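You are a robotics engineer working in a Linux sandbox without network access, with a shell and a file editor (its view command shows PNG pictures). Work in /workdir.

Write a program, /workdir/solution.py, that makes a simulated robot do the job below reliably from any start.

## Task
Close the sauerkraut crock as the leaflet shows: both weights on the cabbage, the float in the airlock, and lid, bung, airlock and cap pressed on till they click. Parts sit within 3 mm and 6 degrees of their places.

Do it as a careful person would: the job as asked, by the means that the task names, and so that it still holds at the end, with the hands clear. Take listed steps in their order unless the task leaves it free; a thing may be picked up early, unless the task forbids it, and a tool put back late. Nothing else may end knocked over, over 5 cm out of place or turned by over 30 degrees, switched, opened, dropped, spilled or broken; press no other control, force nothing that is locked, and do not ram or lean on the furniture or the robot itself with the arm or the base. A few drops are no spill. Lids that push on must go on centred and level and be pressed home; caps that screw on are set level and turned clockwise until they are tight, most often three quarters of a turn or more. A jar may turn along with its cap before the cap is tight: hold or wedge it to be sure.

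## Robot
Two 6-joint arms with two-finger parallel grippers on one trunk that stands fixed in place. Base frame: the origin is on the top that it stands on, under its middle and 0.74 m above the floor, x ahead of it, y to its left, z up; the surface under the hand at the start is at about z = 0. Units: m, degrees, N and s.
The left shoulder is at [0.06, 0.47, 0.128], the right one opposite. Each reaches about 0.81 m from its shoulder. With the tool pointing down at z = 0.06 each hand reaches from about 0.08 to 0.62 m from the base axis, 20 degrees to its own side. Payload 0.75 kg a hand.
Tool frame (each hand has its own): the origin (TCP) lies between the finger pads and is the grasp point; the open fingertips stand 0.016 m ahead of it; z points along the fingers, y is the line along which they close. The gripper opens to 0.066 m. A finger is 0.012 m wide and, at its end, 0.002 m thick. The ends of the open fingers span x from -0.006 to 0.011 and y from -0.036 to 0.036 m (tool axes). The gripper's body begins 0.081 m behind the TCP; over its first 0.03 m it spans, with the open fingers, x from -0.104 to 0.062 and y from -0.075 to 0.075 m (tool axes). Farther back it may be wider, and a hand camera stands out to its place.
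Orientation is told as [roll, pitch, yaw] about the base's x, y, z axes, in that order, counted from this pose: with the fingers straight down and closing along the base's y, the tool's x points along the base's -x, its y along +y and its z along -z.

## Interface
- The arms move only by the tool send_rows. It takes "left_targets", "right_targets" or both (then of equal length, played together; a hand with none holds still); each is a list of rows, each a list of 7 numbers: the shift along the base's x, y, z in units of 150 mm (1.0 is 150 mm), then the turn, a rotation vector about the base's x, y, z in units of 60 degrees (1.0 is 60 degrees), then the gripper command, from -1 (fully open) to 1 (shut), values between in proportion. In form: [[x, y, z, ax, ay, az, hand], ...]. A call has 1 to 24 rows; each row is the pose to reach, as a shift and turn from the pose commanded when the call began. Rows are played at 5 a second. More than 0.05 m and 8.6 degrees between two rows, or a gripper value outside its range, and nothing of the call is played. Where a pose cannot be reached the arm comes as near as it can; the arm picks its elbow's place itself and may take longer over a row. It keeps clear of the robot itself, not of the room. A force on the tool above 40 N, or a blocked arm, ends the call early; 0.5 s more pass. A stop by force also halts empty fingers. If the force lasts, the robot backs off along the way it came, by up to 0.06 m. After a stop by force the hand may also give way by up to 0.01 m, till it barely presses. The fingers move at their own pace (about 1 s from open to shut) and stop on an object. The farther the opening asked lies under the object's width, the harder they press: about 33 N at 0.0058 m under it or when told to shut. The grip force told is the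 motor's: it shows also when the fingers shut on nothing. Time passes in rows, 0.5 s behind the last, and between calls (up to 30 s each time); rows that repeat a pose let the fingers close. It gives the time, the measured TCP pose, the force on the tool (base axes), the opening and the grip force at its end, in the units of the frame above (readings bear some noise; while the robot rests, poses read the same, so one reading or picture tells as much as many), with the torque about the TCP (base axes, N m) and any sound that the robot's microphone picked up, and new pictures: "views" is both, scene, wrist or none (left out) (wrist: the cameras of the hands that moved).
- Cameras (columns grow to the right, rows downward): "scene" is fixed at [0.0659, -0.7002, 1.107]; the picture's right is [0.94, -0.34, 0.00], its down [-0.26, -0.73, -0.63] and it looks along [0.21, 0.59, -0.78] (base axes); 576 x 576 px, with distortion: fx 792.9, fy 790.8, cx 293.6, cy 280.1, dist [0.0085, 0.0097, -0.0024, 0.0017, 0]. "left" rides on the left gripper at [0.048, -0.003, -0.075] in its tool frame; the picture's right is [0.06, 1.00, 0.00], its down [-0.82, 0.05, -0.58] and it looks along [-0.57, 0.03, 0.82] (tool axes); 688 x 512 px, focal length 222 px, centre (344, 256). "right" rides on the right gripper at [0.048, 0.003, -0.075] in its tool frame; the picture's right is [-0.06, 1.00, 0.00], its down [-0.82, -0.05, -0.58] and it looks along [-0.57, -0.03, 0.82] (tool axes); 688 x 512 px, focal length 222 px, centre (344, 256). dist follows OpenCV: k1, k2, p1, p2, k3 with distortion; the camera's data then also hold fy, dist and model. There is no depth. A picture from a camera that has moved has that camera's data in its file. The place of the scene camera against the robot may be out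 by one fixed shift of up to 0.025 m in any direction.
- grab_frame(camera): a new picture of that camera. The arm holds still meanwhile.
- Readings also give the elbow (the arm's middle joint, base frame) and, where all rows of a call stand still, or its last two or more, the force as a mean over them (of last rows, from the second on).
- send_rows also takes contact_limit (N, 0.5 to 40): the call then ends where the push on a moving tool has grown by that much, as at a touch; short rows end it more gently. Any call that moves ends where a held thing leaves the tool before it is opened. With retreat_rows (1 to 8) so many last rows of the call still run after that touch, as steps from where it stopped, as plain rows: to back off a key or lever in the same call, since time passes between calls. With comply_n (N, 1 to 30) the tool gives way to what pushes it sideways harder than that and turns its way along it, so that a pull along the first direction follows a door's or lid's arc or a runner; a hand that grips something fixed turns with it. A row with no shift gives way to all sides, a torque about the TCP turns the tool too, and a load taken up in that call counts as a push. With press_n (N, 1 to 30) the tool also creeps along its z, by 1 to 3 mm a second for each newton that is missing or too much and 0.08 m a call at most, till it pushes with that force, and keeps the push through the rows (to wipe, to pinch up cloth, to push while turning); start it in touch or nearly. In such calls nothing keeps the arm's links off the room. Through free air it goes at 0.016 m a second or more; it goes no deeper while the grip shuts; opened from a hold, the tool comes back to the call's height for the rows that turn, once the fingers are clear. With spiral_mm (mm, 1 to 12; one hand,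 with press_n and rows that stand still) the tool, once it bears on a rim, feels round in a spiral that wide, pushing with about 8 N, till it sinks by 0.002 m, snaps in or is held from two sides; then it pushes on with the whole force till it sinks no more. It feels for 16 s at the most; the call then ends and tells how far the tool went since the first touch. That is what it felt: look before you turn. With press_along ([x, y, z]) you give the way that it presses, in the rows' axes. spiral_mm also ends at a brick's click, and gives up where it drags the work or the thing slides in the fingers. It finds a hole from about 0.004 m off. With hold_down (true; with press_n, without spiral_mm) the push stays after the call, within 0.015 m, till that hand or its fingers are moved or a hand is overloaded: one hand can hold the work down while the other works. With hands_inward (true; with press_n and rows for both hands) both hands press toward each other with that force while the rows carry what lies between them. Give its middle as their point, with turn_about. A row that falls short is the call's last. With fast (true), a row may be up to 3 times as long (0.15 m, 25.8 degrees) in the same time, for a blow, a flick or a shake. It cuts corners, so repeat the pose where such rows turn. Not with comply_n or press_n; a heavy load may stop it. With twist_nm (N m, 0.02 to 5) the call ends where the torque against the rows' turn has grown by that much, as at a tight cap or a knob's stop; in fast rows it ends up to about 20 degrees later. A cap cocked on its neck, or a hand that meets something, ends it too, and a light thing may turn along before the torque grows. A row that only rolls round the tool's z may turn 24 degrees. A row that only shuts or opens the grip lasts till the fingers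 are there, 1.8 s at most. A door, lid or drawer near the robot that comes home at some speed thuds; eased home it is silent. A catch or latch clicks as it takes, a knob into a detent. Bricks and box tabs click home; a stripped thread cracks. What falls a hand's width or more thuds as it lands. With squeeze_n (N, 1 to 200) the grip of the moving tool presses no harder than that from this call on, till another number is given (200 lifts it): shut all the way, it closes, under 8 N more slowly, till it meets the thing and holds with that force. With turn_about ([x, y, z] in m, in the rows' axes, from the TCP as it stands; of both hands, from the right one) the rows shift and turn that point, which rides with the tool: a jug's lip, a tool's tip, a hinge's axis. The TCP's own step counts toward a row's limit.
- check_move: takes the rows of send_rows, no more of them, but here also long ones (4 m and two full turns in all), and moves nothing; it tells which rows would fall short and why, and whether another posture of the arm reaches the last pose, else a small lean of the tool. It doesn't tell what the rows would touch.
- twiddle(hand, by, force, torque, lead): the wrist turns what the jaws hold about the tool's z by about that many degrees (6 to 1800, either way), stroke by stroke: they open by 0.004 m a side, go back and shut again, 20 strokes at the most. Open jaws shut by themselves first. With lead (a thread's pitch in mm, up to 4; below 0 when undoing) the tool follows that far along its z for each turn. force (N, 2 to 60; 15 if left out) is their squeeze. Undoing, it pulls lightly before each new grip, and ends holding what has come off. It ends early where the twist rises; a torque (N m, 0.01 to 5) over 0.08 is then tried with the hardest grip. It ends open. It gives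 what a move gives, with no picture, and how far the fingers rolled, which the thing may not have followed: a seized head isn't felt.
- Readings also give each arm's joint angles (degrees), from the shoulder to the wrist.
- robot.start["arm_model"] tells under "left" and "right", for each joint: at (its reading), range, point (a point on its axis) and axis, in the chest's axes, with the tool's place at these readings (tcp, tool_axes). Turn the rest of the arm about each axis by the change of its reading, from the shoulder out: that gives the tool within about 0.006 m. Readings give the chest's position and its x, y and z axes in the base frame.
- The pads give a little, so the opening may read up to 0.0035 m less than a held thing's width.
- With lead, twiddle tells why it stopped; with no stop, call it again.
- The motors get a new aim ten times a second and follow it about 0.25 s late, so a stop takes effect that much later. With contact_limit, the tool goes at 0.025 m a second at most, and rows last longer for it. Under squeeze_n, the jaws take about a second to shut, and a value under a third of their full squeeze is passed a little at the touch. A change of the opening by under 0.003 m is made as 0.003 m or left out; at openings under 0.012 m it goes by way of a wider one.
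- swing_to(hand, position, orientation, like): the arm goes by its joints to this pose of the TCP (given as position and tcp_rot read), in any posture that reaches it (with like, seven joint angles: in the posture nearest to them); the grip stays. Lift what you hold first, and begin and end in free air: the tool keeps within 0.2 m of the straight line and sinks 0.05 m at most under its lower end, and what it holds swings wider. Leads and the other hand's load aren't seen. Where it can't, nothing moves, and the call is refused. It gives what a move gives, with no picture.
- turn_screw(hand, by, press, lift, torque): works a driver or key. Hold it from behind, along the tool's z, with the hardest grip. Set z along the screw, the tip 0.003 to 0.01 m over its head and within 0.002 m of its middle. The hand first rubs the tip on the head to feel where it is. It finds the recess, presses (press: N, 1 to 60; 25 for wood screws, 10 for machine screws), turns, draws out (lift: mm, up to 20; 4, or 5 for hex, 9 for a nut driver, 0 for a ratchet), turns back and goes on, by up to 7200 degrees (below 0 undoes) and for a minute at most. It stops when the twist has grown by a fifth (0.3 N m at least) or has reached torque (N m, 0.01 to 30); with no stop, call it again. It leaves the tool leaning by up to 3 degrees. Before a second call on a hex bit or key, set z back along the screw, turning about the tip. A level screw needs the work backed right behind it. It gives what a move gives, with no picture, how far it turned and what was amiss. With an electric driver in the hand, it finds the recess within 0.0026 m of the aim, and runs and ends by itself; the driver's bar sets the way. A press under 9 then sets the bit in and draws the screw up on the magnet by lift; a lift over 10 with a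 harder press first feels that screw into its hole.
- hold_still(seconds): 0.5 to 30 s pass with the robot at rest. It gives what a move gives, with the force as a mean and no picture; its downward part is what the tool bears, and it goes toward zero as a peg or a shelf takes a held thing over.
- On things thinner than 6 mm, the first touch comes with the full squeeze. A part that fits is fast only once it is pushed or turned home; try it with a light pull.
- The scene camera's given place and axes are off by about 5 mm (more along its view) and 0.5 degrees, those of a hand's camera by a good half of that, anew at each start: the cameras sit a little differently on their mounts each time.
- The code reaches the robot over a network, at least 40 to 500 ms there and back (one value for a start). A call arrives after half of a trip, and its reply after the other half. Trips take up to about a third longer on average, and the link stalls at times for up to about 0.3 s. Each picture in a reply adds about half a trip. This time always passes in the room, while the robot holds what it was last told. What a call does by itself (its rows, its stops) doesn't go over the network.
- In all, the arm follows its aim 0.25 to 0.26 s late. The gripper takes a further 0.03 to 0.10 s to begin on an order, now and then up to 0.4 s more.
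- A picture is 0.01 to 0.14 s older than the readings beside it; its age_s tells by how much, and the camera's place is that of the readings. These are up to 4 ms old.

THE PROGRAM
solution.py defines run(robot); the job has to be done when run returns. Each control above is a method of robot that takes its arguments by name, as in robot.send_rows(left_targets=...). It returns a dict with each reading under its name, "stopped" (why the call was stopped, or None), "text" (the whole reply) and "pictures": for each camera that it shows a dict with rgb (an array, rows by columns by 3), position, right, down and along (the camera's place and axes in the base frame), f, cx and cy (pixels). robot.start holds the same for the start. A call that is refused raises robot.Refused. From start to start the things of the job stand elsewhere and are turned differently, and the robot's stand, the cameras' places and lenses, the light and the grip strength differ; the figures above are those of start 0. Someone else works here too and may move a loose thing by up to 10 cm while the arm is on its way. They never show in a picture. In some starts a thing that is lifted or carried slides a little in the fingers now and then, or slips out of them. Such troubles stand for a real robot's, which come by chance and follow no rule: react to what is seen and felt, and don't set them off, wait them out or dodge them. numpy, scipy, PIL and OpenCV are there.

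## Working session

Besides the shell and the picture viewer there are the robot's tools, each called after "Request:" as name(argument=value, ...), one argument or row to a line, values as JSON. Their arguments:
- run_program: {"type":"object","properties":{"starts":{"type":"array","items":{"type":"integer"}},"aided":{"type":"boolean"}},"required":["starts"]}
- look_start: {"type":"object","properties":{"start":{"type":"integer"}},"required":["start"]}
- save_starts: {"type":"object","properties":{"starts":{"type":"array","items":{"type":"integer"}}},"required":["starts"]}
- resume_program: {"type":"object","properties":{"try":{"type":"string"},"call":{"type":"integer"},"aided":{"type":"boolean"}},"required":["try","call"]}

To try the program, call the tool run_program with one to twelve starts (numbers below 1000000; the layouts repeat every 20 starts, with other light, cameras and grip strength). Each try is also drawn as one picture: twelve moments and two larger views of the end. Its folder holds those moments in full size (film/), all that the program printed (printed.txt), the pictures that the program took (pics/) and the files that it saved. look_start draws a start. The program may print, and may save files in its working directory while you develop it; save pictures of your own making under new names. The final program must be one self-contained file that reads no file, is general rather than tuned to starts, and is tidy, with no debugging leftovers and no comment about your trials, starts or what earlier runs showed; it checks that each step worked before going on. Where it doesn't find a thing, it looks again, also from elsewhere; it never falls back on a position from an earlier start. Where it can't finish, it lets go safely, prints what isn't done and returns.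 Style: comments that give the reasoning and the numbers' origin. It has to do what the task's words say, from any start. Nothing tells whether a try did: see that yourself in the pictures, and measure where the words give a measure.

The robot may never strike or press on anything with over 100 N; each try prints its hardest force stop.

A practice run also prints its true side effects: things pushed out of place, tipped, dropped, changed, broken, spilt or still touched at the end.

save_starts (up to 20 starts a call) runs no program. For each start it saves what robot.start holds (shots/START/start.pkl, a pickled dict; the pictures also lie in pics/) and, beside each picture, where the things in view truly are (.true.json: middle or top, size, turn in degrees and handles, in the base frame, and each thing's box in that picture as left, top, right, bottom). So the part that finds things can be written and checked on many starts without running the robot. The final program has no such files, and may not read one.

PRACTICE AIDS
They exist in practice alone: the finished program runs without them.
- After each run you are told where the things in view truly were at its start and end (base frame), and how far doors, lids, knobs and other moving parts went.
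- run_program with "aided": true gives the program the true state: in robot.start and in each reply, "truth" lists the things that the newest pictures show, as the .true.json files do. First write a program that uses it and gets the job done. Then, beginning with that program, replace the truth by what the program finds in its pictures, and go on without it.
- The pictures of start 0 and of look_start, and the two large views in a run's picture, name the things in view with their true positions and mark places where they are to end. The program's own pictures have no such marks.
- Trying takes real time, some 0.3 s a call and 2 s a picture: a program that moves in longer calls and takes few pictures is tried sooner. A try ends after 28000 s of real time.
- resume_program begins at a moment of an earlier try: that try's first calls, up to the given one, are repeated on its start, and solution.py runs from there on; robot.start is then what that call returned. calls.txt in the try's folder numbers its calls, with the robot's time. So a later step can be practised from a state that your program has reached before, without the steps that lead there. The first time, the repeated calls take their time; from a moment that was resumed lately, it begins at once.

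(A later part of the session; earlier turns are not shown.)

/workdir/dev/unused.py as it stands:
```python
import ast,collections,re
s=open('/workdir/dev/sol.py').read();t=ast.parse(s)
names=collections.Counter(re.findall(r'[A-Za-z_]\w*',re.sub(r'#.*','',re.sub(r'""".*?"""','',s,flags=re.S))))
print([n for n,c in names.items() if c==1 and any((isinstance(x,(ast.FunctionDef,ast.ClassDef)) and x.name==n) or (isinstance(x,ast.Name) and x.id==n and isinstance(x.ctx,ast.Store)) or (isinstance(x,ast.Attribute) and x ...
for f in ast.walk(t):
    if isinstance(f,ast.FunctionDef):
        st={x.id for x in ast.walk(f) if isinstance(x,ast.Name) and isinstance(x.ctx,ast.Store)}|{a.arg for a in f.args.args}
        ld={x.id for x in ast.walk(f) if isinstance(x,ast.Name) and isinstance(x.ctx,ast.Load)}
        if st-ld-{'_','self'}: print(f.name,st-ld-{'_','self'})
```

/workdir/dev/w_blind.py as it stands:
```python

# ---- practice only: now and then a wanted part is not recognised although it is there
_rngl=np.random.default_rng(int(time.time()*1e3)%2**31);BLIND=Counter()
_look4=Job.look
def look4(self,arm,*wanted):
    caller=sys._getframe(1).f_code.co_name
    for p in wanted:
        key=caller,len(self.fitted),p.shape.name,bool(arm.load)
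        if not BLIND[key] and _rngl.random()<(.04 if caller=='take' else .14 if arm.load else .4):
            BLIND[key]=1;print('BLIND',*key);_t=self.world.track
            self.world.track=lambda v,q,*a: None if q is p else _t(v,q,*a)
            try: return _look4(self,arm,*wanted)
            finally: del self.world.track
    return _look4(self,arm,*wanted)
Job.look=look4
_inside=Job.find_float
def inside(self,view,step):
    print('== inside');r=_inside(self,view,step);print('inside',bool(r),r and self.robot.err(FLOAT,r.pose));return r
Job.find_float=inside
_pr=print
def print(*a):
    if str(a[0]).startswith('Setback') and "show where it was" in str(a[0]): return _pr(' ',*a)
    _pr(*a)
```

```bash
cd /workdir/dev; cat src/60_plan.py; cat build.sh; ./build.sh w_log.py w_blind.py
```

```text
# ---------------------------------------------------------------------------
# Planning: which hand takes a part how, and by which way it gets there.
# ---------------------------------------------------------------------------
# The spot on the pads that bears on a part, and how far the pads' corners reach beyond it.
PAD = FINGER_MIDDLE + Z * 0.012
PAD_AHEAD, PAD_ASIDE = FINGER_TIP - PAD[2], 5.5 * MM
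SPINS = turn(2, np.arange(-180, 180, 10) * DEG)
HOVER = 0.05
RELEASE = 0.01  # how much wider than the part the fingers open to let it go
CRACK = 3.2 * MM  # just over the least change of the opening that the gripper makes
# The mast between the arms, as (x, y, z, radius).
MAST = np.array([(-0.2 * z, 0, z, 0.05) for z in np.arange(0, 0.5, 0.04)])
# The robot refuses to move a hand into a cylinder around each arm's stand; its size is from check_move.
STAND_RADIUS, STAND_HEIGHT = 0.11, 0.085
FINGER_BALLS, HAND_BALLS = 12, len(hand_balls(0))

# A way to hold a part: the width that is gripped, the gap to come with, the squeeze in N, and
# the tool's poses in the part's frame.
Hold = namedtuple("Hold", "width opening squeeze grasps")
Plan = namedtuple("Plan", "cost part arm hold grasp goal")


def spins_of(shape):
    return SPINS if shape.round else np.eye(4)[None]


def across(shape, lowest):
    """Grasps at every lean about the line on which the fingers close, with their tips down to this height."""
    leans = (np.arange(-50, 51, 10) if shape in (WEIGHT, LID) else np.arange(-180, 180, 7.5)) * DEG
    corner = PAD_AHEAD * abs(np.cos(leans)) + PAD_ASIDE * abs(np.sin(leans))
    # Taken from below, a part stands on its top, and the tips have to stay off the table.
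    heights = np.minimum(lowest + corner, np.where(abs(leans) > np.pi / 2, shape.height - 3 * MM - corner, np.inf))
    poses = aimed(np.outer(heights, Z) + shape.middle * Y, 0, leans) @ shift(-PAD)
    if shape.round:
        return poses
    return np.vstack([poses, shift(shape.middle) @ turn(2, np.pi) @ shift(-shape.middle) @ poses])


# The fingertips stay 2 to 3 mm above what lies below them.  The rubber and
# the thin plastic are held lightly, so that they keep their shape.
HOLDS = {shape: Hold(width * MM, opening * MM, squeeze, across(shape, lowest * MM))
         for shape, width, opening, squeeze, lowest in [
             (WEIGHT, 12, 27, FULL_SQUEEZE, 17.5), (LID, 46, 66, FULL_SQUEEZE, 22.5), (BUNG, 36, 60, 9, 18),
             (CUP, 37, 54, 14, 46), (FLOAT, 23, 50, 12, 26), (CAP, 44, 66, 14, 3)]}
# An airlock that lies crosswise at the end of the arm's reach can still be
# fetched by the two ends of its barrel, with the fingertips just short of the stem.
BY_ENDS = Hold(55 * MM, OPEN_GAP, 14,
               shift(BARREL) @ turn(0, [np.pi / 2, -np.pi / 2]) @ shift(-PAD - Z * (7 * MM + PAD_AHEAD)))


class Planner:
    def __init__(self, world, arms):
        self.world, self.arms = world, arms
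        self.shunned = []  # tool poses at which something went wrong

    def other(self, arm):
        return self.arms[1 - self.arms.index(arm)]

    def parked(self, arm):
        """Out at the arm's own side, high enough to be over everything, looking across the table."""
        out = np.sign(SHOULDER[arm.side][1])
        return self.world.joints(arm.side, aimed([0.32, out * 0.45, 0.29], -out * 70 * DEG, 0))[0]

    def room_for(self, points, but=()):
        """Distance from points to the table and to all that stands on it."""
        room = np.minimum(points[..., 2], self.world.room_at(points))
        from_stand = np.minimum(*(norm((points - shoulder)[..., :2], axis=-1) for shoulder in SHOULDER.values()))
        room = np.minimum(room, box_distance(from_stand - STAND_RADIUS, points[..., 2] - STAND_HEIGHT))
        for part in self.world.parts:
            if part not in but:
                room = np.minimum(room, part.shape.distance(carry(inv(part.pose), points)))
        return room

    def clearance(self, arm, q, gap, other_q, but=()):
        """The least room around the arm.  All but the fingers' ends count as 5 mm thicker."""
        centres, radii = self.world.balls(arm.side, q, gap)
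        radii = radii + 5 * MM * (np.arange(len(radii)) >= FINGER_BALLS)
        room = np.minimum(centres[..., 1] - self.world.walls[0], self.world.walls[1] - centres[..., 1]) + 5 * MM
        room[..., :HAND_BALLS] = np.minimum(room[..., :HAND_BALLS], self.room_for(centres[..., :HAND_BALLS, :], but))
        others, sizes = self.world.balls(self.other(arm).side, other_q, OPEN_GAP)
        for *centre, size in np.vstack([np.c_[others, sizes][FINGER_BALLS:], MAST]):
            room = np.minimum(room, norm(centres - centre, axis=-1) - size)
        return (room - radii).min(-1)

    def effort(self, arm, tools, gap, but=()):
        """How awkward it is to come down to these tool poses; infinite where it can't be done."""
        q, span = self.world.joints(arm.side, np.stack([tools, raised(tools, HOVER)]))
        spare = np.minimum(q - Q_LOW, Q_HIGH - q).min((0, -1))
        stretch = FULL_REACH - span.max(0)
        # Jaws that aren't level would meet a lying part one before the other.
        askew, lean = tools[..., 2, 1], lean_of(tools @ TOOL_DOWN)
        # A camera that looks level hardly sees the crock below the load, nor how far off the load is.
        downwards = -(tools @ CAMERA_MOUNT[arm.side])[..., 2, 2]
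        possible = (spare > 0) & (stretch > 0.01) & (abs(askew) < 0.36) & (lean < 100 * DEG) & (downwards > -0.1)
        room = np.full(possible.shape, -1.0)
        room[possible] = self.clearance(arm, q[:, possible], gap, self.parked(self.other(arm)), but).min(0)
        # The forearm's roll is the softest joint, so the tool should lean in the arm's plane.
        cost = (0.02 / np.maximum(stretch, 0.01) + np.exp(-spare / (5 * DEG)) + 3 * np.sin(q[0, ..., 3]) ** 2
                + 0.05 * q[0, ..., 5] ** 2 + lean**2 + 200 * askew**2 + 3 * np.exp(-np.maximum(room, 0) / 0.004)
                + 5 * np.maximum(0.3 - downwards, 0))
        for tool in self.shunned:
            near = norm(tools[..., :3, 3] - tool[:3, 3], axis=-1) < 0.08
            cost = cost + 2 * near * np.exp(-norm(tools[..., :3, :3] - tool[:3, :3], axis=(-2, -1)) ** 2 / 0.4)
        return np.where(room > 0, cost, np.inf)

    def efforts(self, part, pose, hold, gap):
        """The effort for each arm, each turn about a round part's axis and each grasp, with the part at a pose."""
        tools = pose @ spins_of(part.shape)[:, None] @ hold.grasps
        costs = np.array([self.effort(arm, tools, gap, [part]) for arm in self.arms])
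        if part.shape is FLOAT:
            # From near its axis the camera would see only its top, and not how it leans.
            off_axis = norm((hold.grasps @ CAMERA_MOUNT["left"])[:, :2, 3], axis=1)
            costs += 2 * np.exp(-(off_axis / 0.03) ** 4)
        return costs

    def plans(self, part, hold, goals):
        """For each goal, the best plan to take the part there."""
        taking, plans = self.efforts(part, part.pose, hold, hold.opening), []
        for goal in goals:
            costs = taking.min(1) + self.efforts(part, goal, hold, hold.width + RELEASE).min(1)
            arm, grasp = np.unravel_index(costs.argmin(), costs.shape)
            spin = spins_of(part.shape)[taking[arm, :, grasp].argmin()]
            plans.append(Plan(costs.min(), part, self.arms[arm], hold, spin @ hold.grasps[grasp], goal))
        return plans

    def spare_places(self, part):
        """Poses in which the part could be laid on bare table, with room for the fingers around it."""
        spots = TABLE[::7, ::7][self.world.bare[::7, ::7]]
        spots = spots[(spots[:, 0] > 0.15) & (spots[:, 0] < 0.55) & (abs(spots[:, 1]) < 0.45)]
        room = self.world.room_at(spots)
        for other in self.world.parts:
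            if other is not part:
                room = np.minimum(room, norm((spots - other.middle)[:, :2], axis=1) - other.shape.radius)
        spots = spots[np.argsort(-room)[:max(3, np.count_nonzero(room > max(part.shape.radius, 0.04) + 0.04))]][:24]
        # A part that has tipped over may take several moves to right; none of them tips it further.
        usual, *fallen = RESTS[part.shape]
        rests = [usual] + [rest for rest in fallen if lean_of(rest) < lean_of(part.pose) + 45 * DEG]
        return np.array([shift(spot) @ spin @ rest for rest in rests for spot in spots
                         for spin in (SPINS[::4] if lies(rest) or not part.shape.round else SPINS[:1])])

    def relay(self, part, goals):
        """The plan to lay the part where it is best taken anew, for one of the goals; its cost is that of both ways."""
        usual, places, plans = HOLDS[part.shape], self.spare_places(part), []

        def efforts(poses, hold, gap):
            return np.array([self.efforts(part, pose, hold, gap).min(1) for pose in poses])

        stopping = efforts(places, usual, usual.opening)
        onwards = (stopping + efforts(goals, usual, usual.width + RELEASE).min(0)).min((1, 2))
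        for hold in [usual, BY_ENDS] if part.shape is CUP and lies(part.pose) else [usual]:
            # The usual hold is the surer one.
            laying = stopping if hold is usual else efforts(places, hold, hold.opening) + 5
            costs = (efforts([part.pose], hold, hold.opening) + laying).min((1, 2)) + onwards
            plans.append(self.plans(part, hold, [places[costs.argmin()]])[0]._replace(cost=costs.min()))
        return min(plans, key=lambda plan: plan.cost)

    def route(self, arm, end):
        """Joint angles for a way up, across and down: the lowest with room to spare."""
        ends = np.array([arm.q, end])
        tools = self.world.tool(arm.side, ends)
        far = norm(tools[0, :3, 3] - tools[1, :3, 3]) > 0.08
        best = None
        for height in ([] if far else [0.0]) + [0.17, 0.21, 0.25, 0.29, 0.33]:
            tops = shift(np.outer(np.maximum(height - tools[:, 2, 3], 0), Z)) @ tools
            path = [ends[0], *np.clip(self.world.joints(arm.side, tops)[0], Q_LOW, Q_HIGH), ends[1]]
            q = arm.off_walls(densely(path, 2 * DEG))
            room = self.clearance(arm, q, arm.gap, self.other(arm).q)
            along = self.world.tool(arm.side, q)
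            if arm.load:
                outline = carry(along @ arm.in_hand, np.vstack(arm.load.shape.pieces)[::3])
                room = np.minimum(room, self.room_for(outline).min(-1))
            # Near its ends the way can't have more room than they have.
            gone = norm(along[:, None, :3, 3] - tools[:, :3, 3], axis=-1)
            shortfall = (np.minimum(0.04 if arm.load else 0.03, (room[[0, -1]] + 0.25 * gone).min(1)) - room).max()
            if best is None or shortfall < best[0] - 2 * MM:
                best = shortfall, room.min(), path
            if shortfall < 3 * MM:
                break
        return best[2][1:]
#!/bin/bash
cd /workdir/dev; cat src/*.py > sol.py
if [ "$1" = final ]; then cp sol.py ../solution.py; elif [ -n "$1" ]; then cat sol.py "$@" > ../solution.py; fi
```

Request:
run_program(
  starts=[662,663,664,665,666,667,668,676],
  aided=true,
)

```text
start 662: the program ran to its end; ended at 824 s after 409 calls; force stops 0; side effects: none; picture: runs/067_start662/film.png
truly, at the start (base frame, m): sauerkraut crock middle [0.193, 0.019, 0.068], turned 139.0 degrees; crock weight middle [0.434, 0.137, 0.016], turned 179.0 degrees; crock weight middle [0.394, -0.021, 0.016], turned 180.0 degrees; airlock float middle [0.315, 0.347, 0.018], turned -90.0 degrees; crock lid middle [0.31, -0.225, 0.018], turned -150.0 degrees; rubber bung middle [0.388, 0.278, 0.013], turned -162.0 degrees; airlock cup middle [0.569, -0.031, 0.019], turned 68.0 degrees; airlock cap middle [0.527, -0.308, 0.008], turned 157.0 degrees; leaflet middle [0.633, 0.245, 0.133], turned -88.0 degrees
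truly, at the end (base frame, m): sauerkraut crock middle [0.193, 0.019, 0.068], turned 139.0 degrees; airlock float middle [0.193, 0.02, 0.207], turned -149.0 degrees; crock lid middle [0.193, 0.019, 0.145], turned -116.0 degrees; rubber bung middle [0.193, 0.019, 0.162], turned -161.0 degrees; airlock cup middle [0.193, 0.019, 0.192], turned 5.0 degrees; airlock cap middle [0.193, 0.019, 0.226], turned 174.0 degrees; leaflet middle [0.633, 0.245, 0.133], turned -88.0 degrees; canning jar middle [0.7, -0.52, 0.083], turned -77.0 degrees
BLIND insert 0 weight False
BLIND find_all 0 crock False
BLIND insert 3 crock False
BLIND take 3 bung False
Setback: the right arm was stopped: stopped in row 7 (right hand): the held thing left the tool; the commanded
The crock is closed.
END MB 258 cpu 53 t 824.2 calls 410

start 663: the program ran to its end; ended at 1047 s after 524 calls; force stops 0; side effects: none; picture: runs/067_start663/film.png
truly, at the start (base frame, m): sauerkraut crock middle [0.178, 0.088, 0.068], turned 77.0 degrees; crock weight middle [0.26, 0.29, 0.016], turned -89.0 degrees; crock weight middle [0.357, 0.145, 0.016], turned 175.0 degrees; airlock float middle [0.403, 0.334, 0.018], turned 122.0 degrees; crock lid middle [0.243, -0.232, 0.018], turned 137.0 degrees; rubber bung middle [0.34, 0.221, 0.013], turned 10.0 degrees; airlock cup middle [0.608, 0.036, 0.019], turned 151.0 degrees; airlock cap middle [0.508, -0.253, 0.008], turned -171.0 degrees; mason jar middle [0.65, -0.24, 0.063], turned -99.0 degrees; leaflet middle [0.633, 0.354, 0.133], turned -85.0 degrees
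truly, at the end (base frame, m): sauerkraut crock middle [0.178, 0.088, 0.068], turned 77.0 degrees; airlock float middle [0.177, 0.086, 0.207], turned 85.0 degrees; crock lid middle [0.178, 0.088, 0.145], turned 148.0 degrees; rubber bung middle [0.178, 0.088, 0.162], turned 41.0 degrees; airlock cup middle [0.178, 0.088, 0.192], turned 136.0 degrees; airlock cap middle [0.178, 0.088, 0.226], turned -146.0 degrees; leaflet middle [0.633, 0.354, 0.133], turned -85.0 degrees; canning jar middle [0.65, -0.47, 0.083], turned -77.0 degrees; mason jar middle [0.662, -0.35, 0.063], turned -88.0 degrees
BLIND insert 0 crock True
BLIND insert 3 crock False
BLIND insert 3 crock True
BLIND insert 4 crock False
Setback: the left arm was stopped: stopped in row 8 (left hand): the held thing left the tool; the commanded p
Setback: the airlock lies the other way round
BLIND take 4 airlock False
aside airlock
BLIND insert 5 crock True
BLIND insert 5 float False
BLIND find_all 5 crock False
inside True err[0.8 0.9 0. ] tilt 0.1/0
The crock is closed.
END MB 287 cpu 95 t 1046.5 calls 525

start 664: the program ran to its end; ended at 838 s after 415 calls; force stops 0; side effects: none; picture: runs/067_start664/film.png
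truly, at the start (base frame, m): sauerkraut crock middle [0.33, 0.027, 0.068], turned 93.0 degrees; crock weight middle [0.255, 0.352, 0.016], turned -55.0 degrees; crock weight middle [0.343, 0.228, 0.016], turned -10.0 degrees; airlock float middle [0.476, 0.177, 0.018], turned 129.0 degrees; crock lid middle [0.236, -0.205, 0.018], turned -124.0 degrees; rubber bung middle [0.174, -0.002, 0.013], turned 107.0 degrees; airlock cup middle [0.434, -0.35, 0.019], turned -71.0 degrees; airlock cap middle [0.481, 0.024, 0.008], turned 81.0 degrees; mason jar middle [0.65, -0.34, 0.063], turned -99.0 degrees
truly, at the end (base frame, m): sauerkraut crock middle [0.33, 0.027, 0.068], turned 93.0 degrees; airlock float middle [0.33, 0.027, 0.207], turned 81.0 degrees; crock lid middle [0.33, 0.027, 0.145], turned -125.0 degrees; rubber bung middle [0.33, 0.027, 0.162], turned 127.0 degrees; airlock cup middle [0.33, 0.027, 0.192], turned -130.0 degrees; airlock cap middle [0.33, 0.027, 0.226], turned 71.0 degrees; canning jar middle [0.65, -0.57, 0.083], turned -77.0 degrees; mason jar middle [0.662, -0.45, 0.063], turned -88.0 degrees; leaflet middle [0.635, 0.276, 0.133], turned -91.0 degrees; mason jar middle [0.65, -0.34, 0.063], turned -99.0 degrees
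BLIND take 0 weight False
BLIND insert 0 weight False
BLIND insert 3 crock True
BLIND insert 4 crock True
BLIND insert 5 crock True
BLIND insert 6 crock True
BLIND insert 7 crock False
The crock is closed.
END MB 273 cpu 52 t 837.6 calls 416

start 665: the program ran to its end; ended at 772 s after 394 calls; force stops 0; side effects: none; picture: runs/067_start665/film.png
truly, at the start (base frame, m): sauerkraut crock middle [0.214, -0.028, 0.068], turned 102.0 degrees; crock weight middle [0.163, 0.198, 0.016], turned -136.0 degrees; crock weight middle [0.303, 0.23, 0.016], turned 121.0 degrees; airlock float middle [0.412, 0.247, 0.018], turned 37.0 degrees; crock lid middle [0.1, -0.273, 0.018], turned -104.0 degrees; rubber bung middle [0.266, 0.367, 0.013], turned -29.0 degrees; airlock cup middle [0.353, 0.095, 0.019], turned 88.0 degrees; airlock cap middle [0.365, -0.251, 0.008], turned 169.0 degrees; leaflet middle [0.585, 0.292, 0.133], turned -84.0 degrees; mason jar middle [0.6, -0.29, 0.063], turned -99.0 degrees; mason jar middle [0.612, -0.4, 0.063], turned -88.0 degrees
truly, at the end (base frame, m): sauerkraut crock middle [0.214, -0.028, 0.068], turned 102.0 degrees; airlock float middle [0.215, -0.028, 0.207], turned 29.0 degrees; crock lid middle [0.214, -0.028, 0.145], turned 6.0 degrees; rubber bung middle [0.214, -0.028, 0.162], turned 130.0 degrees; airlock cup middle [0.214, -0.028, 0.192], turned 120.0 degrees; airlock cap middle [0.214, -0.028, 0.226], turned -21.0 degrees; canning jar middle [0.6, -0.52, 0.083], turned -77.0 degrees; leaflet middle [0.585, 0.292, 0.133], turned -84.0 degrees; mason jar middle [0.612, -0.4, 0.063], turned -88.0 degrees; mason jar middle [0.6, -0.29, 0.063], turned -99.0 degrees
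BLIND insert 1 weight False
BLIND insert 2 crock True
BLIND insert 4 crock True
BLIND insert 5 crock False
BLIND insert 5 float False
BLIND find_all 5 crock False
inside True err[ 0.3 -3.5  0.2] tilt 0.3/0
The crock is closed.
END MB 258 cpu 52 t 772.0 calls 395

start 666: the program ran to its end; ended at 816 s after 412 calls; force stops 0; side effects: none; picture: runs/067_start666/film.png
truly, at the start (base frame, m): sauerkraut crock middle [0.197, -0.115, 0.068], turned 8.0 degrees; crock weight middle [0.262, 0.123, 0.016], turned -159.0 degrees; crock weight middle [0.396, 0.298, 0.016], turned 32.0 degrees; airlock float middle [0.216, 0.296, 0.018], turned -71.0 degrees; crock lid middle [0.504, -0.1, 0.018], turned -88.0 degrees; rubber bung middle [0.41, 0.147, 0.013], turned 26.0 degrees; airlock cup middle [0.351, -0.008, 0.019], turned 129.0 degrees; airlock cap middle [0.262, -0.404, 0.008], turned 9.0 degrees; leaflet middle [0.591, 0.225, 0.133], turned -93.0 degrees; mason jar middle [0.6, -0.39, 0.063], turned -99.0 degrees
truly, at the end (base frame, m): sauerkraut crock middle [0.197, -0.115, 0.068], turned 8.0 degrees; airlock float middle [0.196, -0.117, 0.207], turned 89.0 degrees; crock lid middle [0.197, -0.115, 0.145], turned -58.0 degrees; rubber bung middle [0.197, -0.115, 0.162], turned -153.0 degrees; airlock cup middle [0.197, -0.115, 0.192], turned -120.0 degrees; airlock cap middle [0.197, -0.115, 0.226], turned 58.0 degrees; mason jar middle [0.6, -0.39, 0.063], turned -99.0 degrees; mason jar middle [0.612, -0.5, 0.063], turned -88.0 degrees; canning jar middle [0.6, -0.62, 0.083], turned -77.0 degrees; leaflet middle [0.591, 0.225, 0.133], turned -93.0 degrees
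BLIND insert 0 crock True
BLIND insert 1 crock True
BLIND insert 1 weight False
BLIND insert 3 crock True
BLIND insert 4 crock False
BLIND insert 5 float False
inside True err[-0.7  3.   0.2] tilt 0.0/0
The crock is closed.
END MB 256 cpu 53 t 815.5 calls 413

start 667: the program ran to its end; ended at 852 s after 403 calls; force stops 0; side effects: none; picture: runs/067_start667/film.png
truly, at the start (base frame, m): sauerkraut crock middle [0.25, -0.009, 0.068], turned 88.0 degrees; crock weight middle [0.091, 0.176, 0.016], turned 110.0 degrees; crock weight middle [0.247, 0.158, 0.016], turned -89.0 degrees; airlock float middle [0.313, 0.348, 0.018], turned 78.0 degrees; crock lid middle [0.127, -0.258, 0.018], turned 152.0 degrees; rubber bung middle [0.404, 0.103, 0.013], turned -37.0 degrees; airlock cup middle [0.49, -0.147, 0.019], turned 9.0 degrees; airlock cap middle [0.3, -0.357, 0.008], turned 121.0 degrees; leaflet middle [0.565, 0.197, 0.133], turned -86.0 degrees; mason jar middle [0.6, -0.39, 0.063], turned -99.0 degrees
truly, at the end (base frame, m): sauerkraut crock middle [0.25, -0.009, 0.068], turned 88.0 degrees; airlock float middle [0.25, -0.011, 0.207], turned -3.0 degrees; crock lid middle [0.25, -0.009, 0.145], turned -166.0 degrees; rubber bung middle [0.25, -0.009, 0.162], turned -6.0 degrees; airlock cup middle [0.25, -0.009, 0.192], turned -124.0 degrees; airlock cap middle [0.25, -0.009, 0.226], turned 19.0 degrees; mason jar middle [0.6, -0.39, 0.063], turned -99.0 degrees; mason jar middle [0.612, -0.5, 0.063], turned -88.0 degrees; canning jar middle [0.6, -0.62, 0.083], turned -77.0 degrees; leaflet middle [0.565, 0.197, 0.133], turned -86.0 degrees
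BLIND insert 0 weight False
BLIND insert 1 weight False
BLIND find_all 1 crock False
BLIND insert 3 crock False
BLIND insert 4 crock False
BLIND insert 6 crock True
BLIND insert 7 crock False
The crock is closed.
END MB 265 cpu 51 t 852.3 calls 404

start 668: the program ran to its end; ended at 807 s after 440 calls; force stops 0; side effects: none; picture: runs/067_start668/film.png
truly, at the start (base frame, m): sauerkraut crock middle [0.384, 0.288, 0.068], turned 9.0 degrees; crock weight middle [0.404, 0.476, 0.016], turned -137.0 degrees; crock weight middle [0.422, 0.037, 0.016], turned 179.0 degrees; airlock float middle [0.186, 0.329, 0.018], turned 172.0 degrees; crock lid middle [0.271, -0.227, 0.018], turned 114.0 degrees; rubber bung middle [0.31, 0.11, 0.013], turned 156.0 degrees; airlock cup middle [0.649, -0.094, 0.019], turned -128.0 degrees; airlock cap middle [0.482, -0.25, 0.008], turned -82.0 degrees; leaflet middle [0.661, 0.323, 0.133], turned -92.0 degrees
truly, at the end (base frame, m): sauerkraut crock middle [0.384, 0.288, 0.068], turned 9.0 degrees; crock lid middle [0.384, 0.288, 0.145], turned 54.0 degrees; rubber bung middle [0.384, 0.288, 0.162], turned 131.0 degrees; airlock cup middle [0.384, 0.288, 0.192], turned 173.0 degrees; airlock cap middle [0.384, 0.288, 0.226], turned -84.0 degrees; leaflet middle [0.661, 0.323, 0.133], turned -92.0 degrees; canning jar middle [0.7, -0.52, 0.083], turned -77.0 degrees
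BLIND insert 0 crock True
BLIND insert 0 weight False
BLIND insert 1 weight False
BLIND take 4 airlock False
aside airlock
BLIND set_aside 4 airlock False
BLIND insert 5 crock False
aside cap
BLIND insert 6 crock True
The crock is closed.
END MB 278 cpu 75 t 806.7 calls 441

start 676: the program ran to its end; ended at 817 s after 432 calls; force stops 0; side effects: none; picture: runs/067_start676/film.png
truly, at the start (base frame, m): sauerkraut crock middle [0.308, -0.076, 0.068], turned 48.0 degrees; crock weight middle [0.326, 0.115, 0.016], turned 81.0 degrees; crock weight middle [0.284, 0.344, 0.016], turned 135.0 degrees; airlock float middle [0.219, 0.12, 0.018], turned 76.0 degrees; crock lid middle [0.182, -0.307, 0.018], turned -76.0 degrees; rubber bung middle [0.489, 0.121, 0.013], turned -71.0 degrees; airlock cup middle [0.586, -0.195, 0.019], turned -137.0 degrees; airlock cap middle [0.421, -0.282, 0.008], turned -17.0 degrees; leaflet middle [0.677, 0.177, 0.133], turned -89.0 degrees
truly, at the end (base frame, m): sauerkraut crock middle [0.308, -0.076, 0.068], turned 48.0 degrees; airlock float middle [0.308, -0.076, 0.207], turned 101.0 degrees; crock lid middle [0.308, -0.076, 0.145], turned -46.0 degrees; rubber bung middle [0.308, -0.076, 0.162], turned -77.0 degrees; airlock cup middle [0.308, -0.076, 0.192], turned -121.0 degrees; airlock cap middle [0.308, -0.076, 0.226], turned 54.0 degrees
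BLIND insert 0 weight False
BLIND take 2 lid False
BLIND insert 2 crock True
BLIND insert 4 crock False
BLIND take 4 airlock False
aside airlock
BLIND set_aside 4 airlock False
BLIND insert 5 crock True
The crock is closed.
END MB 272 cpu 70 t 817.3 calls 433
```

```bash
cd /workdir/dev && cat build.sh && ./build.sh final && python unused.py; awk 'length>120' sol.py; wc -l ../solution.py; cmp sol.py ../solution.py && echo same; diff -r src src_v12 && echo src_same
```

```text
#!/bin/bash
cd /workdir/dev; cat src/*.py > sol.py
if [ "$1" = final ]; then cp sol.py ../solution.py; elif [ -n "$1" ]; then cat sol.py "$@" > ../solution.py; fi
['numpy', 'run']
edges {'eye'}
1968 ../solution.py
same
src_same
```

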